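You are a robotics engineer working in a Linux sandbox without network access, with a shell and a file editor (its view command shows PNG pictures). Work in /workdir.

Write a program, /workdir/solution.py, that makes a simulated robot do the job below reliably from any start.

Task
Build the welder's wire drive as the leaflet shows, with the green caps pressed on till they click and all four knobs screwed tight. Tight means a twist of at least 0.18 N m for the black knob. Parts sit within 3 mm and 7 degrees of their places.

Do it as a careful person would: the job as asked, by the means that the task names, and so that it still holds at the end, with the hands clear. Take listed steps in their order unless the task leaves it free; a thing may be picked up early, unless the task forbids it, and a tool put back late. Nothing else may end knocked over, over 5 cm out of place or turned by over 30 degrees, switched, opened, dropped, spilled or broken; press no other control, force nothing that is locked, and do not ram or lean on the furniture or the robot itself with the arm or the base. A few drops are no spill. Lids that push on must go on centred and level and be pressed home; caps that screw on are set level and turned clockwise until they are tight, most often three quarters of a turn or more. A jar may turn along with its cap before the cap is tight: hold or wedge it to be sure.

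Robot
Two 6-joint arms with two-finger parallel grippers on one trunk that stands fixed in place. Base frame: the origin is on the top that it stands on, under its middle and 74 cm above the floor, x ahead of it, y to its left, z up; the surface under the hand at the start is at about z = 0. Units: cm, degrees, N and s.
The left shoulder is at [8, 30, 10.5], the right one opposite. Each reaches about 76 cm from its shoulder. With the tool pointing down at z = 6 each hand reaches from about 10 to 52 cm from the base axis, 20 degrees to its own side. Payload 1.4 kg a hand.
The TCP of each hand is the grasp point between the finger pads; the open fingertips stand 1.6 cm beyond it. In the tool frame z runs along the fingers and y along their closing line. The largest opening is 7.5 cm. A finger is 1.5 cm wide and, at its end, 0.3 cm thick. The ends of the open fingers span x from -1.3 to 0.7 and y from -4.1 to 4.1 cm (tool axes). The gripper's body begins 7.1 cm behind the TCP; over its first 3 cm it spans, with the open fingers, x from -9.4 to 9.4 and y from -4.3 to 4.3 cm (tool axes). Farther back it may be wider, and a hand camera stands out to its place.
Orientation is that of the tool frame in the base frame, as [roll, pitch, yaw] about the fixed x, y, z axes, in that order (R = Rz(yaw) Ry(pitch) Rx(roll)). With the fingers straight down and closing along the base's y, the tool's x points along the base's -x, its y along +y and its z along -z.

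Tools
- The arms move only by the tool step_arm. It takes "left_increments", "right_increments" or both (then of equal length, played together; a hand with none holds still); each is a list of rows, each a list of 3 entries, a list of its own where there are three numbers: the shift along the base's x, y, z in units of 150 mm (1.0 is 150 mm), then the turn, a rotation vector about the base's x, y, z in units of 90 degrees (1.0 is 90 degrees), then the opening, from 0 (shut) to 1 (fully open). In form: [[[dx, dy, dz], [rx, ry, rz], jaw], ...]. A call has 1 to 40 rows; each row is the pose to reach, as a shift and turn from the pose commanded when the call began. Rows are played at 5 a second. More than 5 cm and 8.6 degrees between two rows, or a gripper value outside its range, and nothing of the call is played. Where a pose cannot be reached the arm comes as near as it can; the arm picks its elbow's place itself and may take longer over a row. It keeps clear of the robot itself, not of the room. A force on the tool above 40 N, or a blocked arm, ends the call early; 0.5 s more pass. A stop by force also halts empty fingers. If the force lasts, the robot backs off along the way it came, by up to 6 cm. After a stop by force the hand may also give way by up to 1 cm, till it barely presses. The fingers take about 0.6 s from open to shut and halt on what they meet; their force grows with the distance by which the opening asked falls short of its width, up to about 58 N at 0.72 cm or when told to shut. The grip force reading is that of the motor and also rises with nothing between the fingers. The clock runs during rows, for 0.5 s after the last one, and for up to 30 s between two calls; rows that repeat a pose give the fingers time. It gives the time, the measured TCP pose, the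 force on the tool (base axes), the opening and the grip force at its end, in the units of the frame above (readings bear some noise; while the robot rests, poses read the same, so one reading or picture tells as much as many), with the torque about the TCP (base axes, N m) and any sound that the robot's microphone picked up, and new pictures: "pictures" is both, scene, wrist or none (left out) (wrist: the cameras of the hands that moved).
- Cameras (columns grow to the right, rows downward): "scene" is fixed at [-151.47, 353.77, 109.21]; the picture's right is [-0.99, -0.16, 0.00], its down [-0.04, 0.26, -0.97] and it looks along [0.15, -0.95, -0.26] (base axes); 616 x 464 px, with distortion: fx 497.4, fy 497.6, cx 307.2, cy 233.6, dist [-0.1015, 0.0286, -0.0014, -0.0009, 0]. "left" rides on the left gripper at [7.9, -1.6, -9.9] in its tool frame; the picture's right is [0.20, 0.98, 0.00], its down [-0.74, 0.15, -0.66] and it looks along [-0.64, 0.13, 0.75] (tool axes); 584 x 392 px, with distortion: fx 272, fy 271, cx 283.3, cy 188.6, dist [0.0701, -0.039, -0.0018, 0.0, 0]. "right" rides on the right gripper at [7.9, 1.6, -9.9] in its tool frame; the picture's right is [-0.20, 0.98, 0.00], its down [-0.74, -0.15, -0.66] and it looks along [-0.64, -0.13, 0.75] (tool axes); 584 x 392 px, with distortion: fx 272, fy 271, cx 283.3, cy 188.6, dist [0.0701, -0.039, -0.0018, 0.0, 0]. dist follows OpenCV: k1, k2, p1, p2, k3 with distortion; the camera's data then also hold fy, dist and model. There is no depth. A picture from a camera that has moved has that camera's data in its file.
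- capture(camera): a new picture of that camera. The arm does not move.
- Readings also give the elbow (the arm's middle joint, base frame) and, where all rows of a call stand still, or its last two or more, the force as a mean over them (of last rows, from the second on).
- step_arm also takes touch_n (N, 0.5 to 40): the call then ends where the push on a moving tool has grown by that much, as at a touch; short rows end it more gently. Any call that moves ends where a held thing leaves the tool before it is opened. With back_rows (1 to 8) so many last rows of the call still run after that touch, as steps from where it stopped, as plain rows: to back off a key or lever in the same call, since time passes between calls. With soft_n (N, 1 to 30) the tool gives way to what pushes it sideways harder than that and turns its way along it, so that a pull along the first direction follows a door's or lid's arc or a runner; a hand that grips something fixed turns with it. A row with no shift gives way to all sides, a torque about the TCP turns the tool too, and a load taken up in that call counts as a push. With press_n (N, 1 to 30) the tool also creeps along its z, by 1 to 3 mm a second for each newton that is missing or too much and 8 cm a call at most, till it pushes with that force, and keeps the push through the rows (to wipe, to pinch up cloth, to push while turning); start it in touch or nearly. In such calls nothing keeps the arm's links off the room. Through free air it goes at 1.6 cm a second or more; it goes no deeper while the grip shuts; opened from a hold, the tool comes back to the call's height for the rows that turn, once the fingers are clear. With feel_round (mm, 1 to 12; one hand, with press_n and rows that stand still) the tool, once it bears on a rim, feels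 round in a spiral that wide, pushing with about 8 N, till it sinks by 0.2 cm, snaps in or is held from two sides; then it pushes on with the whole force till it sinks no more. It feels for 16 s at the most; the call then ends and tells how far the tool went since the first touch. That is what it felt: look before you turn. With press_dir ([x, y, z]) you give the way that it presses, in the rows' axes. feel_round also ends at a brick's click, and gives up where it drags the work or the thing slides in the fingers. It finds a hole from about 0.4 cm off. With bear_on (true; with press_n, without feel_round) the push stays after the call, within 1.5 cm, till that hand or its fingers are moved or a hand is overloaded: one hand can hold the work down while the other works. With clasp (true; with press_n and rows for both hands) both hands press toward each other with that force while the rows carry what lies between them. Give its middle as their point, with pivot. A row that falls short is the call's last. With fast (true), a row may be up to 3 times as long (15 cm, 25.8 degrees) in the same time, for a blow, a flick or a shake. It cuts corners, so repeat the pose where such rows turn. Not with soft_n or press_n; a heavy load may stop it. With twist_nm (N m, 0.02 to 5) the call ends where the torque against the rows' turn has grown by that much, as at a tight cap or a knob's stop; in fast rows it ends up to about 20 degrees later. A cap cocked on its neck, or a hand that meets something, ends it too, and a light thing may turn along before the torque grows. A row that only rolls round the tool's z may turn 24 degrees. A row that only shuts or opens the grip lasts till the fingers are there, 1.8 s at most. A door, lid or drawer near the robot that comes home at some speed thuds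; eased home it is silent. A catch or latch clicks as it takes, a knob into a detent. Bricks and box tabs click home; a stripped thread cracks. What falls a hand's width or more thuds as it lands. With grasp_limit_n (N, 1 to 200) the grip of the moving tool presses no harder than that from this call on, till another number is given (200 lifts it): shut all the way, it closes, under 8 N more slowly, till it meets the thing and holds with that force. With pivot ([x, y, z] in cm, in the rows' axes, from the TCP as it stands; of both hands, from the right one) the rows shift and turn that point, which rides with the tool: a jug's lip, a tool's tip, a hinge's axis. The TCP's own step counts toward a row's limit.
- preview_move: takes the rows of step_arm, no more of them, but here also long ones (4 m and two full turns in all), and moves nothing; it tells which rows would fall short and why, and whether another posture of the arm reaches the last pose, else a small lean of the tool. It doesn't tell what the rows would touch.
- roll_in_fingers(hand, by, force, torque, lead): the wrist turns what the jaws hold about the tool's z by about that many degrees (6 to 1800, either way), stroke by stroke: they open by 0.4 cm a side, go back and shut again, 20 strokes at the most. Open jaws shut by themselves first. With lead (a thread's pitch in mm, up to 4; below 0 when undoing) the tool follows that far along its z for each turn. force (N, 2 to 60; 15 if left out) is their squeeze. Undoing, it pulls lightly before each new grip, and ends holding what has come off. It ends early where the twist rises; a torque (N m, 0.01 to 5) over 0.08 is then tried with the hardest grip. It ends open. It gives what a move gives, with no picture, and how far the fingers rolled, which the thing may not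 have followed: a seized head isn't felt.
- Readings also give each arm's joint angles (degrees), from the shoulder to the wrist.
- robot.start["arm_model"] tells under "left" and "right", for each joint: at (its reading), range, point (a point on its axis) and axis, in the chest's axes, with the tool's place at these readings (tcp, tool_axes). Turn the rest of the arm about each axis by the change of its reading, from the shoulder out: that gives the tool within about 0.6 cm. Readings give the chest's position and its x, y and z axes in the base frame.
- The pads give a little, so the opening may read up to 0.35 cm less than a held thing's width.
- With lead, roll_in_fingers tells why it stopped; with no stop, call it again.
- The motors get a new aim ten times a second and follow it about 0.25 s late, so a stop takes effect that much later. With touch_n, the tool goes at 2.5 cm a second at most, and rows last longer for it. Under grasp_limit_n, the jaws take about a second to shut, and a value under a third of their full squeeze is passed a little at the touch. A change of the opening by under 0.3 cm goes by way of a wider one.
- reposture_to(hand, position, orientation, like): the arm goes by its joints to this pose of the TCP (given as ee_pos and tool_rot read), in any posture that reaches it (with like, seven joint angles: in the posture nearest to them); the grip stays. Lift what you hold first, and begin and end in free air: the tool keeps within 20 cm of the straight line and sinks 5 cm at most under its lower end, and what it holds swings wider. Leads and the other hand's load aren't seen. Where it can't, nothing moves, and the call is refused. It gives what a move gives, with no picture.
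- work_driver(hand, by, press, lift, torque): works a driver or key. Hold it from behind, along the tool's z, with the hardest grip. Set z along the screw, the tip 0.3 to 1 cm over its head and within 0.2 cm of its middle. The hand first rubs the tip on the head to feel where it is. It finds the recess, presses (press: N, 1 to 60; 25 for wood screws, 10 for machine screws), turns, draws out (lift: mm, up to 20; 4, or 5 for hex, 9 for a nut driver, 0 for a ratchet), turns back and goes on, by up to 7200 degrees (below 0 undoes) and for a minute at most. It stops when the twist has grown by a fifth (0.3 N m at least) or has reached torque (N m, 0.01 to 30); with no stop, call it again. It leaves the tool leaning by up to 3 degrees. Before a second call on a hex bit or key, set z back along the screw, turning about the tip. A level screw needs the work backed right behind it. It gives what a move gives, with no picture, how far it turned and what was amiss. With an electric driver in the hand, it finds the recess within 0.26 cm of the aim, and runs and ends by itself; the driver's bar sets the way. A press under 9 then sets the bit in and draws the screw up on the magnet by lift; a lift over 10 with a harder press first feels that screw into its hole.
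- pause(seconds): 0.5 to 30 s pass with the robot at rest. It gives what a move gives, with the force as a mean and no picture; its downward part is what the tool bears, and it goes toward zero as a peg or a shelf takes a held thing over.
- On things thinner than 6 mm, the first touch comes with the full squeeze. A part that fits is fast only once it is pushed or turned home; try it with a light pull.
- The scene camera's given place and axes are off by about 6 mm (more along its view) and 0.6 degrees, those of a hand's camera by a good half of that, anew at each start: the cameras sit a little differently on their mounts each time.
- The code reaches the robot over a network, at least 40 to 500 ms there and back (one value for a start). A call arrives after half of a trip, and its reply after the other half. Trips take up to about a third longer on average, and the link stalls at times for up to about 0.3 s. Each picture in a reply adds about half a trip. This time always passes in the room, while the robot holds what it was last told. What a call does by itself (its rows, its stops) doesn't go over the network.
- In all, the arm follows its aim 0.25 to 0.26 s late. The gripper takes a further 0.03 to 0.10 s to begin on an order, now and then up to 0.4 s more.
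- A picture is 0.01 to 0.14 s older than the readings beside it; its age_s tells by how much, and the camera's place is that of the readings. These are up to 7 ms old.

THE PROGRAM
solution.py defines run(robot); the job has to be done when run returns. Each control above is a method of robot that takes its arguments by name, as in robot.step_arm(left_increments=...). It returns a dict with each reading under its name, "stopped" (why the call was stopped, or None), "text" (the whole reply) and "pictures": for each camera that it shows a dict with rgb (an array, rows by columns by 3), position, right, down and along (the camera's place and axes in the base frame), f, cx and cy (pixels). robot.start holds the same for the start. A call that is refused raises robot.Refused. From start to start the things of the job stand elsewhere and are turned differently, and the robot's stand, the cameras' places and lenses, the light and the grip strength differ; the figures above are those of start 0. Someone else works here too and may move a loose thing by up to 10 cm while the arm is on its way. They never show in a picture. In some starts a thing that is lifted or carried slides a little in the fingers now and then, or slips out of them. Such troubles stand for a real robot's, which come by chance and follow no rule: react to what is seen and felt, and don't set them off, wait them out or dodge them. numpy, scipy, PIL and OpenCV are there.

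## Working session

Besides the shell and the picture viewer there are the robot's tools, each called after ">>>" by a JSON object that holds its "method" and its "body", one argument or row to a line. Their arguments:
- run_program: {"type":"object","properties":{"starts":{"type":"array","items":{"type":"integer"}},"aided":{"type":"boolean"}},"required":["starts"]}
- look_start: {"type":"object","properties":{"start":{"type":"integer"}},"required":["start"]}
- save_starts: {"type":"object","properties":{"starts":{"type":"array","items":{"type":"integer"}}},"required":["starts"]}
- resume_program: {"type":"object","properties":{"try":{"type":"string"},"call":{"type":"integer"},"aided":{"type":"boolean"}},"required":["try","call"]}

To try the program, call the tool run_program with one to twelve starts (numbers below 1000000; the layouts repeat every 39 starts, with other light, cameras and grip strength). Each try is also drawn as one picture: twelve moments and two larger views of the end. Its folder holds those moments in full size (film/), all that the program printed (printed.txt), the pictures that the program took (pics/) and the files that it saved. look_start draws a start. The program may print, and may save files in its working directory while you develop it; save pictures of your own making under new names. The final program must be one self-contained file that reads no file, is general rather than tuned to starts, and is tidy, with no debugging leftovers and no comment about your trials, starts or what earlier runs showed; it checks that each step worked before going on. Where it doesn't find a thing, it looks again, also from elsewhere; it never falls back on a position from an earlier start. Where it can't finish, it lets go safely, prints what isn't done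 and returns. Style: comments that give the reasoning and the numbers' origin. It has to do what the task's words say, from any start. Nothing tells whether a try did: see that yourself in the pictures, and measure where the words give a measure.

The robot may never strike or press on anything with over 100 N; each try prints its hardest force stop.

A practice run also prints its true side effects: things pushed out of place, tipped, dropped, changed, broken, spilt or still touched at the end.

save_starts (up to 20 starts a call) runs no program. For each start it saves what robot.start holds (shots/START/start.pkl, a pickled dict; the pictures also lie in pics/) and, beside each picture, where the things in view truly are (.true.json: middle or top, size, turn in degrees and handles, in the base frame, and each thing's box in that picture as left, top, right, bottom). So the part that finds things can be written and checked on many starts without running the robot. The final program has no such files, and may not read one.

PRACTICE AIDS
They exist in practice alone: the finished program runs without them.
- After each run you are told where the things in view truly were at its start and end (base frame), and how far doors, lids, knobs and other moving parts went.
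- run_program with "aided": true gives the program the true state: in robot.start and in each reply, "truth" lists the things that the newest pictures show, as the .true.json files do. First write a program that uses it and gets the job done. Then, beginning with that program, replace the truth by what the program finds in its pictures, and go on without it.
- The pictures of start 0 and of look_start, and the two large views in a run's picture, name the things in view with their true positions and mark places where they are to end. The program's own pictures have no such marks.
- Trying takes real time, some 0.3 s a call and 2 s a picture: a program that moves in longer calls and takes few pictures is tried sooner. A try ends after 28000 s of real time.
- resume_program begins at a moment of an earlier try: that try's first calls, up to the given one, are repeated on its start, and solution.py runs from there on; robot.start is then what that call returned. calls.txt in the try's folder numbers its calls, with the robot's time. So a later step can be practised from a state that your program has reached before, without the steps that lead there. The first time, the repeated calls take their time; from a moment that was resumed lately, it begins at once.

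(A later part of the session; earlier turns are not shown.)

```bash
cd /workdir && cat src/g_bench.py src/j_job.py
```

```text
# ----------------------------------------------------------------------------
# The bench: a map of the bare table, the drive's body and the parts.
# ----------------------------------------------------------------------------
BOARD_HEIGHT = 0.9
PLATE_REACH = BODY.corners.max(0)
SURROUND = box((-11, 13), (-13, 13), [0])  # the ground that the body mostly hides
CELL = 0.4
CELLS = grid(np.arange(-40, 85, CELL), np.arange(-110, 110, CELL), [0])[:, :, 0]


def depth_in(mask):
    """How far each cell lies inside the mask, in cm; below 0 outside."""
    inside, outside = (cv2.distanceTransform(side.astype(np.uint8), cv2.DIST_L2, 5) for side in (mask, ~mask))
    return CELL * np.clip(np.where(mask, inside - 0.5, 0.5 - outside), -200, 200)


def cells_round(points):
    """The cells in the hull of these points."""
    return painted(CELLS.shape[1::-1], [(points - CELLS[0, 0])[:, 1::-1] / CELL])


def cell_of(points):
    index = np.clip(np.round((points - CELLS[0, 0])[..., :2] / CELL), 0, np.array(CELLS.shape[:2]) - 1).astype(int)
    return index[..., 0], index[..., 1]


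class Floor:
    """What has been seen of the table. Whatever has not been seen bare is taken for an obstacle."""

    def __init__(self):
        self.mat, self.wood, self.looked, self.hunch = np.zeros((4, *CELLS.shape[:2]), np.float32)
        self.bare = np.zeros(CELLS.shape[:2], bool)
        self.unknown = ~self.bare
        self.board = self.blocked = self.tall = self.leaflet = self.beyond = depth_in(self.bare)

    def enter(self, view, colours):
        strong = grown(opened((colours > GREY) & (colours < HIDDEN), 4), 8)  # fringes of these may pass for wood
        bare = opened(colours <= WOOD, 3) & ~strong
        colours = np.where(bare | (colours == HIDDEN), colours, GREY)
        distance = np.linalg.norm(CELLS - view.eye, axis=2)
        near = (distance < 60) & ((CELLS - view.eye) @ view.camera[:3, 2] > 0.55 * distance)
        low, high = (view.sample(colours, CELLS[near] + z * Z, HIDDEN) for z in (0, BOARD_HEIGHT))
        weight = (35 / distance[near]) ** 4  # near pictures are both sharper and better placed
        self.mat[near] += weight * ((low == MAT) | (high == MAT))
        self.wood[near] += weight * ((low == WOOD) & (high == WOOD))
        self.looked[near] += np.minimum(weight, 1.5) * (low != HIDDEN)
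        self.bare[near] |= low == MAT

    def digest(self, home, explained, behind):
        """Turn the votes into distance maps. The masks: the robot's own room, cells with known things, cells behind the body."""
        numbers, areas = patches(opened(self.wood > self.mat, 2))
        board = np.zeros_like(self.bare)
        for number in np.unique(numbers[areas * CELL ** 2 > 120]):
            board |= cells_round(CELLS[numbers == number])
        self.board = depth_in(opened(board & (self.wood >= self.mat), 1))
        free = self.bare | (self.board > -1.2) & ((self.wood > 0) | (self.board < 0)) | explained
        free = patches(free)[1] * CELL ** 2 > 100
        self.unknown = opened(~free, 1)
        self.blocked = depth_in(opened(~free, 3))
        self.tall = depth_in(opened(~(free | home), 3))
        self.leaflet = depth_in(patches((self.tall > 0) & behind)[1] * CELL ** 2 > 300)
        self.beyond = depth_in(~cells_round(CELLS[opened(free & self.bare, 6) | home | behind]))

    def suspect(self, point):
        """Something has gone from there, so the table round it is worth a new look."""
        near = np.exp(-(np.linalg.norm((CELLS - point)[..., :2], axis=2) / 14) ** 2)
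        self.hunch = self.hunch / 2 + near
        self.looked *= np.where(near > 0.05, 0, 0.7)

    def height(self, point):
        return BOARD_HEIGHT * (self.board[cell_of(point)] > 0)

    def hides(self, points, eye, margin):
        """Whether a board, taken to be wider by the margin, lies between each point and the eye."""
        crossing = points + (eye - points) * (BOARD_HEIGHT - points[:, 2:]) / (eye[2] - points[:, 2:])
        return (points[:, 2] < BOARD_HEIGHT) & (self.board[cell_of(points)] < 1) & (self.board[cell_of(crossing)] > -margin)

    def above_ground(self, points, margin=0.0):
        """The distance to the table and to the boards, which are taken to be wider by the margin."""
        return np.minimum(points[..., 2], np.maximum(-self.board[cell_of(points)] - margin, points[..., 2] - BOARD_HEIGHT))

    def from_obstacles(self, points):
        """The distance to all unknown ground, which is taken to rise from its rim at 60 degrees.

        In the robot's own room nothing is taller than 11 cm, or the hands could not have started there. The leaflet,
        27 cm tall, leans back at that slope but has upright sides. Beyond all the table seen there may be a wall.
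        """
        cell, z = cell_of(points), points[..., 2]
        low, tall = (np.maximum(-depth[cell], 0.5 * (z - 1.5) - 0.87 * depth[cell]) for depth in (self.blocked, self.tall))
        card = np.maximum(-0.9 * self.leaflet[cell_of(points - 0.5 * z[..., None] * X)], z - 27)
        return np.min([np.maximum(low, z - 11), tall, card, -self.beyond[cell]], 0)


class Bench:
    def __init__(self, arms):
        self.arms, self.floor = arms, Floor()
        self.body, self.loose, self.built = None, [], []
        self.mishaps = []  # tool poses at which something went wrong
        self.caution = 1.0  # the share of the usual margins that is kept; it sinks while no plan is found

    def things(self, but=None):
        """The (shape, pose) of all known things."""
        body = [] if self.body is None else [(BODY, self.body), (HOUSING, self.body)]
        return body + [(part.shape, part.T) for part in self.loose + self.built if part is not but]

    def lose(self, part):
        if part in self.loose:
            self.loose.remove(part)
        self.floor.suspect(part.middle)

    def blockers(self, arm, view, but=None):
        return arm.blockers(view) + [(shape, T, -0.05) for shape, T in self.things(but)] + [(self.floor, np.eye(4), 0.2)]

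    def digest(self):
        # The robot's room reaches as far as its hands stand at the start, and as wide as they are when rolled.
        home = np.vstack([apply(arm.calibration.stand, arm.model.base + box((-35, 44), (-12, 12), [0])) for arm in self.arms])
        explained = cells_round(apply(self.body, SURROUND))
        for part in self.loose:
            explained |= cells_round(part.middle + circle(part.shape.radius + 0.8, 0))
        self.floor.digest(cells_round(home), explained, cells_round(apply(self.body, box((15, 60), (-30, 30), [0]))))

    def clearance(self, points, but=None, reach=4.0):
        """The distance from each point to all but the ground and the robot, exact up to `reach`."""
        flat = points.reshape(-1, 3)
        clear = self.floor.from_obstacles(flat)
        low, high = flat.min(0), flat.max(0)
        for shape, T in self.things(but):
            middle = apply(T, shape.middle)
            if norm(np.clip(middle, low, high) - middle) < shape.radius + reach:
                local = apply(inv(T), flat)
                near = (abs(local - shape.middle) < shape.corners.max(0) - shape.middle + reach).all(1)
                clear[near] = np.minimum(clear[near], shape.distance(local[near]))
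        return clear.reshape(points.shape[:-1])

    def ground(self, view, pixel, height, on_plate=False):
        """Where a pixel's ray meets something `height` above the plate, or above a board or the table."""
        level = PLATE_HEIGHT + 0.3 if on_plate else self.floor.height(view.at_height(pixel, BOARD_HEIGHT / 2 + height))
        return view.at_height(pixel, level + height)

    def lies(self, view, pixel, kind, on_plate):
        """All ways in which such a part can lie at that pixel: flat, or tipped over the edge of a board."""
        shape = SHAPES[kind]
        for rest in rests(kind):
            height = apply(rest, shape.middle)[2]
            point = self.ground(view, pixel, height, on_plate)
            stands = [pose(None, point - height * Z)]
            if abs(self.floor.board[cell_of(point)]) < 1.5 and not on_plate:  # the map is no surer than that of a board's edge
                stands = [pose(None, view.at_height(pixel, level + height) - height * Z) for level in (0, BOARD_HEIGHT)]
            if abs(self.floor.board[cell_of(point)] + shape.radius / 2) < shape.radius / 2 + 0.8:
                around = circle(1.5, 0, 8)[:-1]
                edge = unit(np.cross(self.floor.board[cell_of(point + around)] @ around, Z))
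                for tip in [rot(edge, min(42 / shape.radius, 28))] + [rot(edge, 38)] * (kind not in ROUND):
                    stands.append(pose(tip, view.at_height(pixel, height + 0.5) - height * tip[:, 2]))
            step = 360 if kind in ROUND and abs(rest[2, 2]) > 0.9 else 15
            for stand in stands:
                yield from stand @ spins(step, 180 if kind == "orange" and abs(rest[2, 2]) > 0.9 else 360) @ rest

    def measure(self, arm, view, part, but=None, shift=0.2, turn=7.0):
        """Fit a part's edges. Its distance is the most doubtful; it can lean only at a board's edge or on the body."""
        uneven = abs(self.floor.board[cell_of(part.middle)]) < part.shape.radius + 0.8 or part.on_body
        lean = turn if uneven else 1.0
        spin = 10 * part.T[:3, 2] * (part.kind == "knob")
        spread = np.c_[spread_of(shift, (lean, lean, turn)), np.r_[0.3 * unit(part.middle - view.eye), 0, 0, 0], np.r_[0, 0, 0, spin]]
        return view.fit(part.shape, part.T, spread, self.blockers(arm, view, but or part))

    def settle(self, view, part):
        """A part's size gives its distance to 0.35 cm, the ground under it to 0.15. Weigh the two, if it lies flat."""
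        rest, middle = rests(part.kind)[part.rest], part.middle
        up, ray = part.T[:3, :3] @ rest[2, :3], middle - view.eye
        bottom = middle[2] - apply(rest, part.shape.middle)[2]
        at_edge = abs(self.floor.board[cell_of(middle)]) < 1
        above = bottom - (BOARD_HEIGHT * (bottom > BOARD_HEIGHT / 2) if at_edge else self.floor.height(middle))
        if angle(up, Z) < 6 and abs(above) < 0.8:
            part.T = shifted(turned(part.T, swing(up, Z), middle), -0.75 * above * ray / ray[2])

    def identify(self, arm, blob, kinds, known, on_plate):
        """The part that best explains a blob, or None. Silhouettes make a short list; edges decide."""
        view, best = blob.view, []
        guesses = [(*blob.overlap(kind, T), kind, T) for kind in kinds for T in self.lies(view, blob.pixel, kind, on_plate)]
        guesses.sort(key=lambda guess: -guess[0])
        for score, pixel, kind, T in itertools.takewhile(lambda guess: guess[0] > max(0.55, guesses[0][0] - 0.15), guesses):
            part = Part(kind, T, score=score)
            rivals = [other for other in best if (other.kind, other.rest) == (kind, part.rest) and abs(other.T - T)[2, 3] < 0.8]
            apart = 0 if kind in ROUND and abs(T[2, 2]) > 0.8 else 25
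            if len(rivals) < 2 + 2 * (kind in ("orange", "yellow", "knob")) and all(gap(other.T, T)[1] > apart for other in rivals):
                part.T = shifted(T, view.at_height(pixel, part.middle[2]) - part.middle)
                best.append(part)
        best += [Part(known.kind, known.T)] if known else []
        for part in best:
            match = self.measure(arm, view, part, known)
            part.T, part.distance = match.T, norm(part.middle - view.eye)
            part.score = blob.odds(part, match)
            if known and part.resembles(known):  # earlier pictures count too, far ones less
                part.score += known.lead * min(part.distance / known.distance, 1) ** 2 * (part.score > -2)
            self.settle(view, part)
        found = max((part for part in best if part.score > 0), key=lambda part: part.score, default=None)
        if found:
            found.lead = min([6, found.score] + [found.score - part.score for part in best if not part.resembles(found)])
        return found

    def notice(self, arm, view, anew=None):
        """Bring the map and the loose parts up to date from a picture. The part `anew` is measured in any case."""
        hidden = view.silhouette(*arm.fingers(view)[:2])
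        for part in self.built + [arm.held] * bool(arm.held):
            hidden |= view.silhouette(part.shape, part.T)
        seen = view.colours(grown(hidden, 5))
        plate = view.silhouette(BODY, self.body)
        on_table = np.where(grown(plate | view.silhouette(HOUSING, self.body), 3) & (seen == GREY), HIDDEN, seen)
        on_body, light = np.where(grown(~plate, 3), on_table, seen), lightness(view, seen)
        self.floor.enter(view, on_table)
        self.digest()
        taken = np.zeros_like(hidden)

        def confirm(family, own):
            """Forget known parts whose place is bare, and pass over those that have been seen better before."""
            for part in [part for part in self.loose if part.kind in family[1] and not part.on_body]:
                area, distance = view.silhouette(part.shape, part.T), norm(part.middle - view.eye)
                shown = view.shows(apply(part.T, part.shape.corners), [(BULK, self.body, 0)]).mean()
                if shown < 0.8 or np.mean(seen[area] != HIDDEN) < 0.7:
                    continue
                if distance < 1.3 * part.distance + 15 and own[grown(area, 3)].mean() < 0.08:
                    self.lose(part)
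                elif distance > 0.8 * part.distance and own[area].mean() > 0.45 and part is not anew:
                    taken[grown(area, 2)] = True

        def discover(family, own, thinnest):
            """Find out what the blobs of this mask are."""
            for pixel, half in thick_points(own):
                bare = np.mean(on_table[painted(view.size, [pixel + circle(2 * half + 6, 0)[:, :2]]) & ~own] <= WOOD)
                on_plate = bare < 0.25 and (abs(apply(inv(self.body), self.ground(view, pixel, 0.8, True))) < PLATE_REACH).all()
                point = self.ground(view, pixel, 0.8, on_plate)
                if (taken[int(pixel[1]), int(pixel[0])] or norm(point - view.eye) > 52
                        or not thinnest < half / view.scale(point) < 3.3 or bare < 0.25 and not on_plate):
                    continue
                known = min((part for part in self.loose if part.kind in family[1]
                             and norm(np.cross(part.middle - point, view.rays(pixel))) < part.shape.radius + 0.7),
                            key=lambda part: norm(part.middle - point), default=None)
                # Grey parts are round, and may touch other grey things in the picture.
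                blob = Blob(view, on_body if on_plate else on_table, own, pixel, half * (1.5 if GREY in family[0] else 9), point)
                kinds = [kind for kind in likely_kinds(view, light, family[1], pixel, half)
                         if sum(part.kind == kind for part in self.built) < KIT[kind]]
                found = self.identify(arm, blob, kinds, known, on_plate)
                if found and all(norm(found.middle - part.middle) > 1.5 for part in self.built):
                    taken[grown(view.silhouette(found.shape, found.T), 2)] = True
                    if known is None:
                        self.loose.append(found)
                    elif found.distance < 1.2 * known.distance or known is anew or norm(found.middle - known.middle) > 1.5:
                        vars(known).update(vars(found), failures=known.failures)

        for family in FAMILIES:
            mask = family_mask(on_table, family) & ~taken
            confirm(family, mask)
            discover(family, mask, 0.35)
        # Black parts stand out from the leaflet and the plate only by being darker, and their undersides mirror the mat.
        black = np.isin(on_body, (GREY, YELLOW, BRASS)) & (light < 0.8) | (on_body <= WOOD) & (light < 0.36)
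        discover(FAMILY["knob"], family_mask(np.where(black, GREY, MAT), FAMILY["knob"]) & ~taken, 0.65)
        self.digest()


# ----------------------------------------------------------------------------
# The robot at the bench: getting its bearings and searching.
# ----------------------------------------------------------------------------
class Scout:
    def __init__(self, robot):
        self.link = Link(robot)
        self.bench = Bench([Arm(self.link, name) for name in ("right", "left")])
        self.arms = []  # those that are calibrated
        self.chance = np.random.default_rng(0)

    def travel(self, arm, posture, opening=None):
        """Go to a posture through free air, with the other arm out of the way."""
        for other in self.bench.arms:
            if other is not arm and abs(other.aim - PARK).max() > 5:
                other.follow(plan_way(self.bench, other, PARK, other.width))
        room = 2.5 if arm in self.arms else 4.0
        if not arm.follow(plan_way(self.bench, arm, posture, max(arm.width, opening or 0), room), opening):
            raise Trouble(f"the {arm.name} arm was stopped on its way: {self.link.reply['stopped']}")

    def locate_body(self):
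        """Swing each hand over the table in front of the robot until the body shows."""
        arms = self.bench.arms
        for arm in arms:
            arm.follow([arm.aim - 20 * np.eye(6)[1], PARK], 3.5)
            arm.find_mount(arm.picture())
        for lean, swings in (15, (0, 30, 55)), (0, (42, 15, -15)), (30, (42, 15, -15)), (8, (70, 50, 25, 0, -30)):
            for arm in arms:
                for inward in swings:
                    turn = rot(Z, inward * arm.mirror)
                    T = pose(turn @ rot(Y, -lean) @ DOWN, arm.base + turn @ (20, 0, 17 + lean / 5))
                    self.travel(arm, arm.model.inverse(T), 7.5)
                    view = arm.look()
                    match = find_body(view, arm.fingers(view))
                    if match.support > 0.38:
                        middle = view.at_height(view.project(match.T[:3, 3]), PLATE_HEIGHT)
                        self.bench.body = pose(rot(Z, heading(match.T[:3, 0])), middle)
                        self.learn(arm, view, match)
                        return arm
        raise Trouble("the drive's body is nowhere to be seen")

    def learn(self, arm, view, match):
        """The body stands still, so where it seems to be tells where the camera truly is."""
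        body = self.bench.body
        view.camera = body @ inv(match.T) @ view.camera
        arm.calibration.learn(arm.joints, view.camera @ inv(arm.mount), apply(body, BODY.middle), match.information)

    def calibrate(self, arm):
        """Look at the body in postures as unlike as can be. An arm that cannot get near enough stays unused."""
        bench, sightings = self.bench, arm.calibration.sightings
        points = apply(bench.body, BODY.points[BODY.points[:, 2] > -0.2][::12]) + 0.3 * Z
        arm.opening, tried = 7.5, [PARK, arm.aim]
        for _ in range(10):
            bench.digest()
            options = viewpoints(bench, arm, points, np.ones(len(points)), (20, 42), self.chance, 3 if len(sightings) > 2 else 5)
            if len(sightings) >= 6:
                break
            if not options:
                continue
            tried.append(max(options, key=lambda option: option[1].mean() ** 0.5 * np.mean(option[1] > 0) ** 2 * min(
                norm((option[0] - q) * [1, 1, 1, 1, 1, 0.3]) for q in tried))[0])
            try:
                self.travel(arm, tried[-1])
            except Trouble:
                continue
            view = arm.look()
            fingers = arm.fingers(view)
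            match = view.fit(BODY, bench.body, spread_of(0.5, 2, bench.body[:3, 3] - view.eye), [fingers])
            if match.support < 0.42 or not sightings:
                match = find_body(view, fingers)
            if match.support > 0.38 and np.less(gap(match.T, bench.body), (15, 20)).all():
                self.learn(arm, view, match)
                if len(sightings) > 3:
                    bench.notice(arm, view)
        if len(sightings) > 3:
            self.arms.append(arm)

    def look_at(self, points, weights, distances):
        """Take the picture that shows most of these points."""
        options = []
        for arm in self.arms:
            arm.opening = 0.5  # nearly shut fingers hide the least
            for posture, quality in viewpoints(self.bench, arm, points, weights, distances, self.chance):
                options.append((quality @ weights / (1 + abs(posture - arm.aim).max() / 400), arm, posture))
        for _, arm, posture in sorted(options, key=lambda option: -option[0])[:3]:
            try:
                self.travel(arm, posture, 0.5)
            except Trouble:
                continue
            self.bench.notice(arm, arm.look())
            return

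    def search(self, kind=None, distances=(26, 42)):
        """Take a picture of where an unknown part, or one of that kind, most likely is."""
        bench, floor = self.bench, self.bench.floor
        reach = np.min([np.linalg.norm(CELLS - arm.base, axis=2) for arm in self.arms], 0)
        beside = np.linalg.norm(CELLS - bench.body[:3, 3], axis=2)
        # A part that has so far shown badly is likely a small covered patch, in the plate's shade, or taken for a look-alike.
        odd = floor.unknown & (patches(floor.unknown)[1] * CELL ** 2 < 40)
        odd |= opened(cells_round(apply(bench.body, SURROUND)) & ~floor.bare & (floor.board < 0), 2) & bool(kind)
        for part in bench.loose:
            if kind in FAMILY[part.kind][1] and (part.distance > 22 or part.kind == kind):
                odd |= cells_round(part.middle + circle(1.5, 0))
        open_ground = floor.unknown * np.exp(-np.maximum(floor.blocked, 0) / 12) + (floor.hunch + 0.02) * (floor.blocked < 2)
        interest = (np.where(odd, 6 / (1 + floor.looked / 2) ** 3, open_ground / (1 + floor.looked) ** 3)
                    * (reach < 72) * (CELLS[..., 0] > 0) / (1 + (beside / 50) ** 12))
        interest = (interest * ~cells_round(apply(bench.body, HOUSING.solids[0])))[::3, ::3]
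        wanted = interest > 0.01 * interest.max()
        self.look_at(CELLS[::3, ::3][wanted] + Z, interest[wanted], distances)

    def missing(self):
        have = [part.kind for part in self.bench.loose + self.bench.built]
        return [kind for kind, count in KIT.items() if have.count(kind) < count]

    def get_bearings(self):
        first = self.locate_body()
        for arm in sorted(self.bench.arms, key=lambda arm: arm is not first):
            if norm(arm.base - self.bench.body[:3, 3]) < 62 or arm is first:  # from farther off it could not see the body well
                self.calibrate(arm)
        if not self.arms:
            raise Trouble("no hand sees the drive's body well enough")
        for _ in range(18):
            if not self.missing():
                break
            self.search()
```

```bash
cd /workdir && cat src/i_grasps.py src/h_ways.py src/k_seats.py
```

```text
# ----------------------------------------------------------------------------
# Planning: how to hold a part, and by way of which places on the table it gets to its seat.
# ----------------------------------------------------------------------------
HOVER = 4.5  # the hand waits this far behind a grasp, where its camera sees the whole part
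LIFT = 1.2  # a part waits this far above its post or frame
HOP = 2.0  # the cost of picking a part up once more; all other costs are weighed against this


def backed(tool, distance):
    return shifted(tool, -distance * tool[..., :3, 2])


class Holds:
    """All holds in which only the pads touch a kind of part. Each is the tool's pose in the part's frame."""

    def __init__(self, kind):
        found = []
        for point, line, width, (x, depth), risk in PINCHES[kind] + [(*pinch, (0, 0.35), 3) for pinch in MAKESHIFTS.get(kind, [])]:
            balls = np.vstack([hand_balls(width + extra) for extra in (0.3, 1.5)])
            for y, pitch in itertools.product([line, -line][:1 + (len(likenesses(kind)) == 1)], np.arange(0, 360, 7.5)):
                z = rot(y, pitch) @ (np.cross(y, X) if y[2] else -Z)
                hold = pose(np.c_[np.cross(y, z), y, z], point) @ pose(None, (-x, 0, depth - TIP))
                if (SHAPES[kind].distance(apply(hold, balls[:, :3])) > balls[:, 3]).all():
                    found.append((hold, width, risk, balls))
        self.poses, self.widths, self.risks, balls = map(np.array, zip(*found))
        self.grasps = likenesses(kind)[:, None] @ self.poses
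        ups = (rests(kind)[:, None, None] @ self.grasps)[..., 2, :]
        heights = np.einsum("rlhi,hbi->rlhb", ups[..., :3], balls[..., :3]) + ups[..., 3:]
        self.above_table = (heights > 1.3 * balls[..., 3]).all(-1)
        # A part let go with a tilt of up to 15 degrees falls into its rest, so one hold can stand in for its neighbours.
        y, z = self.poses[:, :3, 1], self.poses[:, :3, 2]
        tilts = np.degrees(np.arccos(np.clip(z @ z.T, -1, 1)))
        self.swaps = np.where((y @ y.T > 0.99) & (self.risks == self.risks[:, None]) & (tilts < 16), (tilts / 9) ** 2, np.inf)


holds = functools.lru_cache(maxsize=None)(Holds)


def tightness(slack):
    """The cost of having only this share of the room that is wanted."""
    return np.where(slack > 0.1, np.maximum(1.6 / (abs(slack) + 0.1) - 0.5, 0), np.inf)


def strain(arm, tools, lift, fussy=False):
    """The cost of tool poses for their lean, their reach and the nearness of joint limits, on the way there too."""
    postures = arm.calibration.inverse(np.array([tools, shifted(tools, lift * Z), backed(tools, HOVER * (not fussy))]), rough=True)
    lean = np.degrees(np.arccos(np.clip(-tools[..., 2, 2], -1, 1))) / 47  # a little beyond this the camera grazes the table
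    far = np.maximum(np.linalg.norm(tools[..., :2, 3] - arm.base[:2], axis=-1) - 35, 0) / 25
    stretch = np.maximum(STRETCHED - postures[..., 2].min(0), 0) / 9
    return tightness(arm.model.margin(postures).min(0) / 11) + lean ** 8 + stretch ** 2 + (lean ** 2 + far ** 2) * (1 + 5 * fussy)


def crowding(bench, arm, tools, opening, part, hover=0.0):
    """The cost of tool poses for the nearness of other things and of mishaps, and whether the robot might refuse each.

    The hand's corners stand out of its balls, so coarser balls want more room.
    """
    points, radii = arm.bulk(arm.calibration.inverse(tools), round(opening, 1))
    if hover:  # on the way down the blades stay in their own track, but the rest of the hand does not
        points = np.hstack([points] + [points[:, radii > 1.3] - way * tools[:, None, :3, 2] for way in (hover / 2, hover)])
        radii = np.r_[radii, np.tile(radii[radii > 1.3], 2)]
    room = bench.clearance(points, part, reach=7) - bench.caution * (radii + np.minimum(0.3 * radii, 0.35))
    own = np.min([own_room(bench, arm, arm.calibration.inverse(backed(tools, way)), round(opening)) for way in {0, hover}], 0)
    sunk = np.maximum((1.3 * radii - bench.floor.above_ground(points, margin=0.5)) * (1 + radii), 0).max(1)
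    shy = sum(5 * np.exp(-np.sum(((tools - tool) * [1.6, 1.6, 1.6, 0.3]) ** 2, (1, 2))) for tool in bench.mishaps)
    return (tightness((room / np.minimum(0.2 + 0.25 * radii, 0.7)).min(1)) + tightness(np.maximum(own - 0.5, 0.13 + own / 20))
            + np.where(sunk < 0.9 / bench.caution ** 2, 7 * sunk, np.inf) + shy), own < 1.5


def stance(bench, arm, part, T, hold, width, lift, fussy=False):
    """The cost, tool pose and opening of the best way to have a part at the pose T in this hold."""
    tools, hover = T @ likenesses(part.kind) @ hold, HOVER * (not fussy)
    costs, options = strain(arm, tools, lift, fussy), []
    tools, costs = tools[costs < np.inf], costs[costs < np.inf]
    for extra, risk in ([(0.6, 0)] if fussy else [(1.5, 0), (0.8, 1.2)]) if len(tools) else []:
        crowded, doubtful = crowding(bench, arm, tools, width + extra, part, hover)
        options += zip(costs + risk + crowded, tools, itertools.repeat(width + extra), doubtful)
    for cost, tool, opening, doubtful in sorted(options, key=lambda option: option[0]):
        if cost < np.inf and (not doubtful or arm.may_pass([backed(tool, way) for way in np.linspace(hover, 0, 5)], opening)):
            return cost, tool, opening
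    return np.inf, None, None


def stroke(bench, arms, knob, opening):
    """The arm that can turn a knob farthest in one go, and its tool poses, clockwise. Far out, a slight lean helps."""
    # With the tips 3.1 cm above the plate, the pads cover the knob's lobes all its way down.
    pinch, options = apply(bench.body, apply(inv(bench.body), knob.middle) * [1, 1, 0] + 3.5 * Z), []
    for arm, lean in itertools.product(arms, (0, 2, 4, 6)):
        tools = pose(rot(unit(np.cross(pinch - arm.base, Z)), lean), pinch) @ spins(-8, -360) @ pose(DOWN, (TIP - 0.4) * Z)
        free = arm.model.margin(arm.calibration.inverse(tools)) > 3
        if free.any():
            free &= crowding(bench, arm, tools, opening - 0.4, knob)[0] < np.inf
            order = np.roll(np.arange(len(free)), -np.argmin(free))
            longest = max(np.split(order, np.flatnonzero(~free[order])), key=len)[1:]
            options.append((len(longest) * (1 - lean / 9), arm, tools[longest]))
    merit, arm, tools = max(options, key=lambda option: option[0], default=(0, None, None))
    if merit < 2.5:
        raise Trouble("no hand can turn the knob")
    return arm, tools


def places(bench, arms, part):
    """Poses in which a part could be set down on free, even ground near each arm and between them, with their rests."""
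    floor, radius = bench.floor, part.shape.radius
    even = (abs(floor.board) > radius + 1.5) & (depth_in(floor.unknown) < -radius - 2) & (CELLS[..., 0] > 10)
    cells = (CELLS + BOARD_HEIGHT * (floor.board > 0)[..., None] * Z)[::5, ::5][even[::5, ::5]]
    room = np.min([bench.clearance(cells + z * Z, part, reach=10) for z in (1, 6)], 0)
    awkward = [np.maximum(abs(np.linalg.norm(cells - arm.base, axis=1) - 30) - 5, 0) / 3 for arm in arms]
    spots = []
    for drawback in awkward + [sum(awkward)]:
        merit = np.minimum(room, 9) - drawback - 99 * (room < radius + 2)
        for _ in range(3 if len(cells) else 0):
            spots.append(np.argmax(merit))
            merit[np.linalg.norm(cells - cells[spots[-1]], axis=1) < 9] -= 20
    found = [(pose(None, cells[spot]) @ spin @ rest, n) for spot in set(spots) for n, rest in enumerate(rests(part.kind))
             for spin in spins(360 if part.kind in ROUND and abs(rest[2, 2]) > 0.9 else 45)]
    return [np.array(column) for column in zip(*found)] if found else (np.zeros((0, 4, 4)), np.zeros(0, int))


def least_strain(arms, kind, poses, allowed, lift, fussy=False):
    """The strain of the best likeness, for each pose of a part, each arm and each hold."""
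    grasps = holds(kind).grasps
    at, like, hold = np.nonzero(allowed & (np.einsum("pi,lhi->plh", poses[:, 2, :3], grasps[..., :3, 2]) < -0.48))
    costs = np.full((len(poses), len(arms), grasps.shape[1]), np.inf)
    for n, arm in enumerate(arms):
        np.minimum.at(costs[:, n], (at, hold), strain(arm, poses[at] @ grasps[like, hold], lift, fussy))
    return costs


class Route:
    """The cheapest way of a part to its seat, or with no seat just into a hand.

    Stops on the table pass it to the other hand or set it upright. The first hop is made by `arm`, which opens to
    `opening` and takes the part in `hold`, where it is `width` wide. It lets go at the pose `drop`, where the part
    then has the pose `stop`. Both are None if there is no stop.
    """

    def __init__(self, bench, arms, part, seat):
        self.bench, self.arms, self.part, self.seat, self.stances = bench, arms, part, seat, {}
        # The measured height is less sure than that the part lies on the table or on a board.
        bottom = apply(part.T, part.shape.corners)[:, 2].min()
        level = bottom if bottom > 1.6 else BOARD_HEIGHT * (bottom > BOARD_HEIGHT / 2)
        # The nodes: the seat, where the part lies, and then the stops.
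        self.poses = np.array([seat.pose(bench.body) if seat else part.T, shifted(part.T, (level - bottom) * Z)])
        self.costs, risks = least_strain(arms, part.kind, self.poses, True, 1), holds(part.kind).risks
        self.costs[0] = least_strain(arms, part.kind, self.poses[:1], risks < 3, seat.entry + LIFT, fussy=True) if seat else 0
        self.cost = self.solve()
        if seat and self.cost >= self.costs[0].min() + self.costs[1].min() + 2 * HOP + 0.5:
            poses, numbers = places(bench, arms, part)
            self.poses = np.vstack([self.poses, poses])
            self.costs = np.vstack([self.costs, least_strain(arms, part.kind, poses, holds(part.kind).above_table[numbers], 3)])
            self.cost = self.solve()

    def stance(self, node, arm, hold):
        if node == 0 and not self.seat:
            return 0, None, None
        held, lift = holds(self.part.kind), self.seat.entry + LIFT if node == 0 else 1 if node == 1 else 3
        return stance(self.bench, self.arms[arm], self.part, self.poses[node], held.poses[hold], held.widths[hold], lift, node == 0)

    def solve(self):
        """Find the best way by strain alone, add the crowding along it, which is slow to reckon, and repeat until it stays best."""
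        held = holds(self.part.kind)
        for _ in range(400):
            value = np.full(len(self.poses), np.inf)
            seating = self.costs[0] + np.where(held.risks < 3, 3 * held.risks, np.inf)
            for _ in range(5):
                arriving = self.costs + value[:, None, None]
                arriving[1] = np.inf
                stopping = arriving.min(0)[:, None] + held.swaps
                leaving = self.costs + np.minimum(seating, stopping.min(2)) + held.risks + HOP
                value[1:] = leaving[1:].min((1, 2))
            if value[1] == np.inf:
                break
            way, node = [], 1
            while node and len(way) < 10:
                arm, hold = np.unravel_index(leaving[node].argmin(), leaving[node].shape)
                swap = stopping[arm, hold].argmin()
                direct = seating[arm, hold] <= stopping[arm, hold, swap]
                way += [(node, arm, hold), (0, arm, hold) if direct else (arriving[:, arm, swap].argmin(), arm, swap)]
                node = way[-1][0]
            if all(key in self.stances for key in way):
                (_, arm, hold), (node, _, _) = way[:2]
                self.arm, self.width = self.arms[arm], held.widths[hold]
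                _, tool, self.opening = self.stances[way[0]]
                self.hold = inv(self.poses[1]) @ tool
                self.stop, self.drop = (self.poses[node], self.stances[way[1]][1]) if node else (None, None)
                return value[1]
            for key in set(way) - set(self.stances):
                self.stances[key] = self.stance(*key)
                self.costs[key] = self.stances[key][0]
        return np.inf


# ----------------------------------------------------------------------------
# Planning: ways through free air, and places to look from.
# ----------------------------------------------------------------------------
PARK = np.array([0, -29, 84, 50, 90, 0.0])  # joint angles with the hand high up and drawn in
STRETCHED = 40  # with the elbow straighter than this, the calibration is off by a cm or more


@functools.lru_cache(maxsize=None)
def trunk_balls(other):
    """The feet of the arms and of the mast between them, that mast, and the other arm, which is parked whenever this one works."""
    feet = np.vstack([box([x], side * other.model.base[1] + np.array([-y, y]), [z])
                      for side in (1, -1) for x, y, z in ((6, 6.9, 3), (2.6, 4.4, 0.5))] + [circle(1.3, 1.7, 4)])
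    mast = box([-1.5], [0], np.arange(7, 60, 4))
    points, radii = other.balls(PARK, 7, as_read=True)
    return np.vstack([feet, mast, points[radii > 1]]), np.r_[[4.4] * len(feet), [3.9] * len(mast), radii[radii > 1] + 1.5]


def own_room(bench, arm, postures, width):
    """The clearance from the rest of the robot, which it guards by its readings. The sizes are fitted to its refusals."""
    points, radii = arm.balls(postures, width + 1.2, as_read=True)
    trunk, sizes = trunk_balls(bench.arms[arm is bench.arms[0]])
    rest = np.hstack([points[:, :4], np.broadcast_to(trunk, (len(points), *trunk.shape))])
    moving = np.r_[ELBOW + 2:HAND, HAND:len(radii) - COARSE:3, -COARSE:0]  # a third of the fine finger balls will do
    apart = np.array([cdist(one[moving], other) for one, other in zip(points, rest)])
    apart[:, radii[moving] < 0.8, 4:12] += 1.0  # it lets the fingers' blades come that much nearer to the arms' feet
    return (apart - radii[moving, None] - np.r_[radii[:4], sizes]).min((1, 2))


def free_room(bench, arm, postures, width):
    """The least clearance of the arm, and of what it holds, in each posture."""
    points, radii = arm.bulk(postures, round(width))
    if arm.held:
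        load = apply(arm.calibration.forward(postures) @ inv(arm.hold), arm.held.shape.corners[::5])
        points, radii = np.hstack([points, load]), np.r_[radii, np.zeros(load.shape[1])]
    room = np.minimum(bench.clearance(points, reach=8), bench.floor.above_ground(points)) - radii
    return np.minimum(room.min(1), own_room(bench, arm, postures, round(width)) + 0.5)


def plan_way(bench, arm, end, width, room=2.5):
    """The corners of a short way to a posture that keeps `room` from everything, except near its ends.

    The wrist cannot keep the fingers upright high above the table, so the way rises at the shoulder.
    """
    start, rise = arm.aim, -np.eye(6)[1]
    ways = [[start + a * rise, end + b * rise, end] for a, b in sorted(itertools.product((0, 7, 15, 26), repeat=2), key=sum)]
    for a, b, drawn_in in itertools.product((7, 18), (7, 18), ((10, 65, 80), (-15, 60, 65))):
        ways.append([start + a * rise, *(np.r_[q[0], drawn_in, 90, q[5] / 2] for q in (start, end)), end + b * rise, end])
    shortfalls = []
    for way in ways:
        postures = np.vstack([np.linspace(a, b, int(abs((b - a) / [3, 3, 3, 6, 6, 12]).max()) + 2)
                              for a, b in zip([start] + way, way)])
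        clear, tips = free_room(bench, arm, postures, width), arm.model.forward(postures)[:, :3, 3]
        wanted = np.min([clear[n] - 0.4 + 0.25 * np.linalg.norm(tips - tips[n], axis=1) for n in (0, -1)], 0)
        shortfalls.append((np.minimum(wanted, room) - clear).max() + 99 * (arm.model.margin(np.array(way[1:])).min() < 0))
        if shortfalls[-1] <= 0:
            return way
    if min(shortfalls) > 0.6 * room and end is not PARK:
        raise Trouble(f"no free way for the {arm.name} arm")
    return ways[np.argmin(shortfalls)]


def viewpoints(bench, arm, points, weights, distances, chance, room=3.0):
    """Random free postures that look at these points, with how well each sees each point (0 for not at all)."""
    count = 1500
    aims = points[chance.choice(len(points), count, p=weights / weights.sum())]
    leans = np.c_[heading(aims - arm.base), -chance.uniform(-10, 55, count), chance.normal(0, 12, count)]
    tools = np.tile(np.eye(4), (count, 1, 1))
    tools[:, :3, :3] = (Rotation.from_euler("ZYX", leans, degrees=True).as_matrix() @ DOWN
                        @ Rotation.from_rotvec(np.outer(chance.uniform(-115, 115, count), Z), degrees=True).as_matrix())
    # The aim goes into that half of the picture which the fingers leave free.
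    ahead = apply(arm.mount, np.outer(chance.uniform(*distances, count), unit((0, -0.22, 1))))
    tools[:, :3, 3] = aims - apply(tools, ahead[:, None])[:, 0]
    postures = arm.calibration.inverse(tools)
    steep = unit(apply(tools, arm.mount[:3, 3]) - aims)[:, 2] > 0.55
    chosen = np.flatnonzero((arm.model.margin(postures) > 4) & steep & (postures[:, 2] > STRETCHED))[:120]
    if len(chosen):
        chosen = chosen[free_room(bench, arm, postures[chosen], arm.opening) > room][:50]
    fingers = gripper(round(arm.opening), arm.mirror), np.eye(4)
    free = ~grown(np.pad(arm.view.seen_from(arm.mount).silhouette(*fingers)[1:-1, 1:-1], 1, constant_values=True), 14)
    result = []
    for n in chosen:
        view = arm.view.seen_from(tools[n] @ arm.mount)
        shown = view.sample(free, points, False) & view.shows(points, [(BULK, bench.body, 0)])
        result.append((postures[n], shown * np.minimum(distances[0] * 1.3 / np.linalg.norm(points - view.eye, axis=1), 1) ** 3))
    return result


# ----------------------------------------------------------------------------
# The leaflet: each part's seat on the body, in the order of its steps.
# ----------------------------------------------------------------------------
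class Seat:
    """Where a part belongs: its pose on the body, or on the part of the seat `on`.

    `entry` is how far above that pose the part first meets its post or frame.
    """

    def __init__(self, kind, at, entry, turn=0.0, on=None):
        self.kind, self.T, self.entry, self.on = kind, pose(rot(Z, turn), at), entry, on
        self.part, self.done, self.fastenings, self.turns = None, False, 0, 0.0

    def pose(self, body):
        return (self.on.part.T if self.on else body) @ self.T


def leaflet():
    sides = [(side, np.array([1, side, 1])) for side in (1, -1)]
    # The stops leave an arm 2 degrees of play each way. Set back a little, it leaves room for its roller.
    arms = [Seat("arm", PIVOT_POST * flip, POST_TOP, (ARM_HEADING + 1) * side) for side, flip in sides]
    pin, pin_top = 5.5 * X, SHAPES["arm"].corners[:, 2].max()
    return [Seat("pinion", PINION_POST, PINION_POST_TOP),
            *(Seat("gear", DRIVE_POST * flip, POST_TOP) for _, flip in sides),
            *arms,
            *(Seat("tensioner", TENSIONER_FRAME * flip, 0.46) for _, flip in sides),
            *(Seat("yellow", OUTER_FRAME * flip, 0.72, -90 * side) for side, flip in sides),
            Seat("orange", MIDDLE_FRAME, 0.72, 90),
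            *(Seat("steel", DRIVE_POST * flip + 1.2 * Z, POST_TOP - 1.2) for _, flip in sides),
            *(Seat("roller", pin + 1.2 * Z, pin_top - 1.2, on=arm) for arm in arms),
            *(Seat("cap", pin + 2.5 * Z, pin_top - 2.5, on=arm) for arm in arms),
            *(Seat("knob", post * flip + THREAD_START * Z, POST_TOP - THREAD_START) for post in (DRIVE_POST, PIVOT_POST) for _, flip in sides)]
```

```bash
cd /workdir && sed -n '/^7[0-9] /,$p' runs/032_start31/log.txt | cut -c1-170 | head -40; cat where.py; cat see.py; cat t47.py; python where.py 032_start31 58.4 16.5 1.9 77
```

```text
72 196s c26   at grasp [-0.04 -0.08  0.  ]
75 200s c26   hold w 2.13 sup 0.61 0.61 [ 0.01 -0.01 -0.01] [-0.05 -0.34 -0.12]
75 200s c26 fit_in cost 0.7 lean 15 [ 51.   7. 103.  54.  87.  -8.]
76 202s c26    >> stopped in row 9 (right hand): the held thing left the tool; the commanded pose is now the measured one | 
76 202s c26 TROUBLE the right arm was stopped on its way: stopped in row 9 (right hand): the held thing left the tool; the commanded pose is now the measured one
77 203s c26 LOST pinion [30.83 -2.01 14.68]
77 203s c26 search pinion
80 211s c27 search pinion
83 221s c28 search pinion
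85 226s c29 search pinion
88 235s c30 search pinion
90 239s c31 search pinion
92 243s c32 search pinion
95 252s c34 search pinion
98 261s c35 search pinion
100 267s c36 search pinion
103 277s c37 search pinion
106 285s c38 search pinion
109 296s c39 search pinion
111 303s c40 search pinion
114 311s c41 search pinion
116 320s c42 search pinion
119 331s c42 search pinion
121 336s c43 search pinion
124 344s c43 search pinion
126 348s c44 search pinion
129 357s c44 search pinion
131 361s c45 search pinion
133 365s c45 search pinion
136 375s c46 search pinion
139 386s c47 search pinion
141 389s c48 search pinion
143 397s c49 search pinion
145 401s c49 search pinion
148 411s c50 search pinion
151 420s c50 search pinion
153 424s c51 search pinion
155 428s c51 search pinion
158 436s c52 search pinion
161 446s c53 search pinion
"""where.py run x y z [from] : crops of a true place in all noticed pictures"""
from dev import *
run=sys.argv[1]; P=np.array(sys.argv[2:5],float); calls,notes=rec(run); TB=true_body(calls); ims=[]
for _,tag,d in notes:
    if tag!='notice' or d['n']<int((sys.argv[5:]or[0])[0]): continue
    p=pic_of(calls[d['n']]); v=View(p,d['camera']); pt=apply(d['body']@inv(TB),P)
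    if v.shows(pt[None],[(gripper(round(d['w'],1),MIR[d['h']]),d['camera']@inv(d['mount']),0)])[0] and norm(pt-v.eye)<50:
        ims.append((norm(pt-v.eye),crop(v,p,pt,4,[(SHAPES[x[0]],x[1],[],(255,0,255)) for x in d['loose']],200,f"{d['n']} d{norm(pt-v.eye):.0f}")))
if os.path.exists('pics/m.png'): os.remove('pics/m.png')
mont([i for _,i in sorted(ims,key=lambda x:x[0])[:16]],'pics/m.png',8,1,False)
"""see.py run n1 n2 ... : pictures (nearest at/after call n) with overlays; z suffix zooms on the fingertips"""
from dev import *
run=sys.argv[1]; calls,notes=rec(run); ims=[]; zoom=False
for a in sys.argv[2:]:
    if a=='z': zoom=True; continue
    ns=range(int(a.split('-')[0]),int(a.split('-')[-1])+1) if '-' in a else [next(i for i in range(int(a),len(calls)) if calls[i][0]=='capture')]
    for n in ns:
        if n>=len(calls) or calls[n][0]!='capture': continue
        p=pic_of(calls[n]); N={t:d for _,t,d in notes if isinstance(d,dict) and d.get('n')==n}; items=[]; cam=np.eye(4)
        if 'sight' in N:
            d=N['sight']; cam=d['camera']; B=[(SHAPES[k],T,-.03) for k,T in d['built']]+[(gripper(round(d['w'],1),MIR[d['h']]),cam@inv(d['mount']),0)]
            if d['held'] is not None: items.append((SHAPES[d['seat'][0]],d['held'],B[-1:],(255,0,255))); B.append((SHAPES[d['seat'][0]],d['held'],0))
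            else: items.append((SHAPES[d['seat'][0]],d['seat'][1],B,(0,255,255)))
            items.append((BODY,d['body'],B,(0,255,0)))
        elif 'notice' in N:
            d=N['notice']; cam=d['camera']; items=[(SHAPES[x[0]],x[1],[],(255,0,255)) for x in d['loose']]+[(SHAPES[x[0]],x[1],[],(0,255,255)) for x in d['built']]
        elif 'hold' in N:
            d=N['hold']; cam=d['mount']; items=[(SHAPES[d['kind']],d['T'],[(gripper(round(d['w'],1),MIR[d['h']]),np.eye(4),0)],(255,0,255))]
        if os.environ.get('RAW'): items=[]
        im=draw(View(p,cam),p['rgb'],items,2 if zoom else 1,(170,50,400,270) if zoom else None,.8); cv2.putText(im,str(n),(3,16),0,.6,(0,255,255),2); ims.append(im)
if os.path.exists('pics/m.png'): os.remove('pics/m.png')
mont(ims,'pics/m.png',min(4 if zoom else 3,len(ims)),1,False)
"""t47.py run n... : replay notice at these calls, listing hypotheses near the picture's middle, with colour map"""
from dev import *
run=sys.argv[1]; calls,notes=rec(run); old=Blob.odds; ims=[]
def odds(self,part,match):
    r=old(self,part,match)
    if norm(part.middle-self.view.eye)<24:
        coloured, whole = self.masks(part.kind, part.T)
        own, solid, shown = cv2.getRectSubPix(self.layers, whole.shape, (self.HALF, self.HALF)).transpose(2, 0, 1); near = grown(whole, 1)
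        H.append((r,part.kind,part.T,f"{part.kind}{part.rest} {r:.1f} fill {np.where(coloured, own, solid)[whole].mean():.2f} spill {own[grown(whole, 5) & ~near].mean():.2f} sup {match.support:.2f} len {match.length/self.size:.1f} at {part.middle} tilt {angle(part.T[:3,:3]@rests(part.kind)[part.rest][2,:3],Z):.0f}"))
    return r
Blob.odds=odds
PAL=np.array([(60,90,60),(200,160,110),(130,130,130),(0,255,0),(0,0,255),(255,0,0),(255,255,0),(255,128,0),(170,140,0),(0,0,0)],'uint8')
for _,tag,d in notes:
    if tag!='notice' or str(d['n']) not in sys.argv[2:]: continue
    p=pic_of(calls[d['n']]); v=View(p,d['camera'])
    s=job_at(run,d['n'],calls); b=s.bench; arm=[a for a in b.arms if a.name==d['h']][0]; b.loose=[]; b.built=[Part(k,T) for k,T in d['built']]; H=[]
    b.notice(arm,v); H.sort(key=lambda h:-h[0]); print(d['n']); [print('   ',h[3]) for h in H[:4]]
    c=v.colours(np.zeros((392,584),bool)); B=(170,30,420,230)
    ims+=[draw(v,p['rgb'],[(SHAPES[h[1]],h[2],[],(255,0,255)) for h in H[:1]],2,B),draw(v,PAL[c],[],2,B)]
os.path.exists('pics/m.png') and os.remove('pics/m.png'); mont(ims,'pics/m.png',4,1,False)
```

View /workdir/pics/m.png

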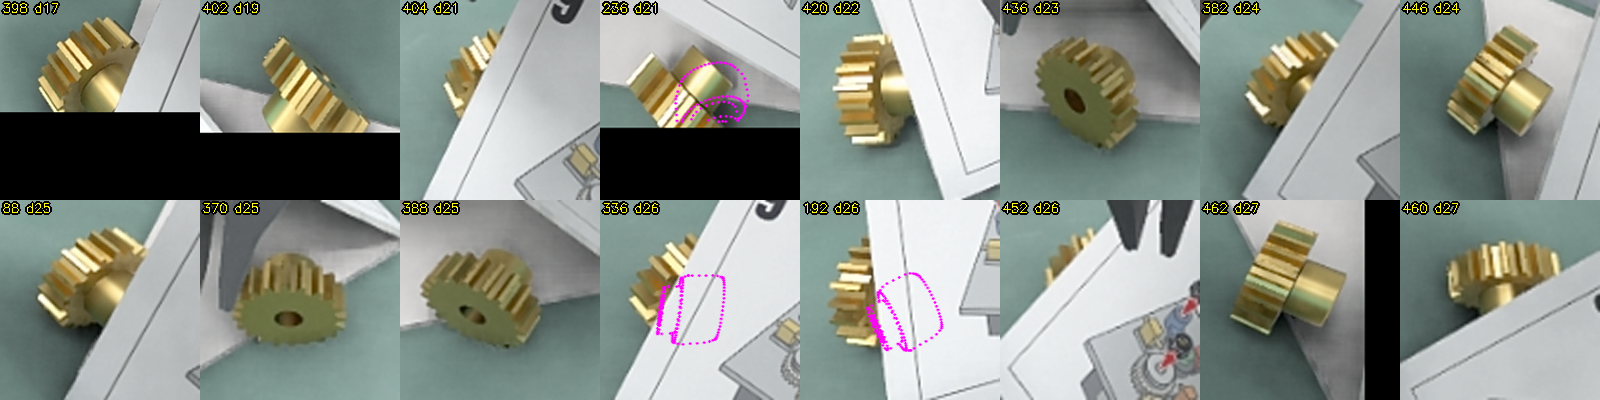

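```bash
cd /workdir && ls runs/032_start31 runs/032_start31/film | head -40; cat dev.py | head -80
```

```text
runs/032_start31:
calls.txt
film
film.png
log.txt
map.png
pics
printed.txt
rec.pkl
solution.py
state_1052.7.pkl
state_1296.6.pkl
state_181.1.pkl
state_490.5.pkl
state_775.6.pkl

runs/032_start31/film:
00_0s.png
01_45s.png
02_100s.png
03_149s.png
04_217s.png
05_320s.png
06_405s.png
07_572s.png
08_799s.png
09_997s.png
10_1171s.png
11_1303s.png
import os
os.environ['OMP_NUM_THREADS']=os.environ['OPENBLAS_NUM_THREADS']='1'
import glob,pickle,time,sys
for _f in sorted(glob.glob('/workdir/src/[a-w]_*.py')): exec(compile(open(_f).read(),_f,'exec'))
from mont import mont
np.set_printoptions(precision=2,suppress=True,linewidth=170)
def campose(p): return pose(Rotation.from_matrix(np.array([p['right'],p['down'],p['along']]).T).as_matrix(),p['position'])
def load(n): return pickle.load(open(f'/workdir/runs/{n}/log.pkl','rb'))
def draw(view,rgb,items,scale=2,box=None,gamma=1.0):
    im=(255*(rgb[:,:,::-1]/255.)**gamma).astype('uint8')
    x0,y0,x1,y1=[int(v) for v in box] if box is not None else (0,0,584,392)
    im=np.pad(im,((300,300),(300,300),(0,0)))[y0+300:y1+300,x0+300:x1+300]
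    im=cv2.resize(im,None,fx=scale,fy=scale,interpolation=cv2.INTER_CUBIC)
    for shape,T,bl,col in items:
        for p in view.outline(shape,T,bl)[1]:
            cv2.circle(im,tuple(np.round(((p-[x0,y0]+.5)*scale-.5)*4).astype(int).tolist()),3 if scale>1.5 else 1,col,-1,cv2.LINE_AA,2)
    return np.ascontiguousarray(im[::-1,::-1])
def tune(make,P,free,obs,iters=6,prior=0.15,verbose=True):
    """obs: groups sharing one pose error: dict(views=[(view,T0,arg,blockers)], about, spread, state)"""
    from scipy.spatial import cKDTree
    P0=dict(P); n=len(free)
    for it in range(iters):
        cache={}
        def shapes(arg):
            if arg not in cache:
                S=make(P,arg); D=[]
                key=lambda S:np.hstack([S.points,0.3*S.sides.sum(0)])
                for k in free:
                    S2=make({**P,k:P[k]+0.002},arg); d,i=cKDTree(key(S2)).query(key(S)); dd=S2.points[i]-S.points
                    t=unit(S.strokes); dd-=t*np.sum(dd*t,1,keepdims=True); dd[np.linalg.norm(dd,axis=1)>0.01]=0; D.append(dd/0.002)
                cache[arg]=S,np.array(D).reshape(n,-1,3) if n else np.zeros((0,len(S.points),3)),cKDTree(S.points)
            return cache[arg]
        H=np.eye(n)/prior**2; g=np.array([(P0[k]-P[k]) for k in free])/prior**2; back=[]; sup=[]
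        blur=max(0.7,o_blur*0.7**it)
        for o in obs:
            m=o['spread'].shape[1]; A=np.zeros((n+m,n+m)); b=np.zeros(n+m); A[n:,n:]=np.eye(m); b[n:]=-o['state']; ch=o['spread']@o['state']
            for v,T0,arg,bl in o['views']:
                S,D,tree=shapes(arg); T=moved(T0,ch,o['about']); pts,px,nr,ln=v.outline(S,T,bl)
                if len(pts)<5: continue
                idx=tree.query(apply(inv(T),pts))[1]
                push=np.stack([np.sum((v.project(pts+.01*a)-px)*nr,1)*100 for a in (X,Y,Z)],1)
                J=np.hstack([np.einsum('kni,ni->nk',D[:,idx],push@T[:3,:3]),np.hstack([push,np.radians(np.cross(pts-o['about']-ch[:3],push))])@o['spread']])
                off,st=v.crossings(px,nr,3*blur+1); sh=st*np.exp(-.5*np.minimum((off/blur)**2,60)); sup.append(sh.max(1)@ln/ln.sum())
                sh*=(ln/5/(0.15+sh.sum(1)))[:,None]/blur**2
                A+=(J.T*sh.sum(1))@J; b+=(sh*off).sum(1)@J
            K=np.linalg.inv(A[n:,n:]); H+=A[:n,:n]-A[:n,n:]@K@A[n:,:n]; g+=b[:n]-A[:n,n:]@K@b[n:]; back.append((K,A[n:,:n],b[n:]))
        d=np.linalg.solve(H,g)
        for k,x in zip(free,d): P[k]+=x
        for o,(K,B,b) in zip(obs,back): o['state']=o['state']+K@(b-B@d)
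    if verbose: print('support',np.mean(sup).round(3),' '.join(f'{k}={P[k]:.3f}({s:.2f})' for k,s in zip(free,np.sqrt(np.diag(np.linalg.inv(H))))))
    return P
o_blur=1.5
MIR={'left':-1,'right':1}
def mount_of(shots,h):
    R=[]
    for s in [s for s in shots if s['h']==h][:6]:
        v=View(s['pic'],inv(s['T'])@campose(s['pic'])); G=gripper(round(s['w'],2),MIR[h]); M=v.fit(G,np.eye(4),spread_of(.3,.2,G.middle-v.eye)); R.append((M.support,inv(M.T)@v.camera))
    return max(R,key=lambda r:r[0])[1],R
def fing(s,v,mount,g=.08): return (gripper(round(s['w'],1),MIR[s['h']]),v.camera@inv(mount),g)
NAME={'white drive gear':'gear','brass pinion':'pinion','grooved steel roller':'steel','black pressure roller':'roller','green axle cap':'cap','black knob':'knob','blue pressure arm':'arm','red tensioner':'tensioner','yellow wire guide':'yellow','orange middle guide':'orange'}
def rec(run):
    f=open(f'/workdir/runs/{run}/rec.pkl','rb'); calls=[]; notes=[]
    while True:
        try: r=pickle.load(f)
        except Exception: break
        (notes if r[0]=='note' else calls).append(r)
    return calls,notes
def pic_of(call):
    p=dict(next(iter(call[2]['pictures'].values())))
    if p['rgb'].ndim<3: p['rgb']=cv2.imdecode(p['rgb'],1)
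    return p
class Fake:
    def __init__(s,start): s.start=start; s.Refused=KeyError; s.asked=0
    def preview_move(s,**k): s.asked+=1; return dict(text="every row")
def true_body(calls):
    n=[t for c in calls for t in c[2].get('truth') or []]
    return pose(None,(31.75,([t['centre'][1] for t in n if t['name']=='wire drive body']+[5])[0],6.2))
def runs(*pats): return [os.path.basename(p) for pat in pats for p in sorted(glob.glob(f'/workdir/runs/{pat}'),key=lambda p:(p.split('start')[0],int(p.split('start')[1])))]
def crop(v,pic,point,cm,items=(),size=200,text=None):
    c=v.project(point); R=max(int(cm*v.scale(point)),8); c=np.clip(np.round(c),R-290,np.array([584,392])+290-R)
```

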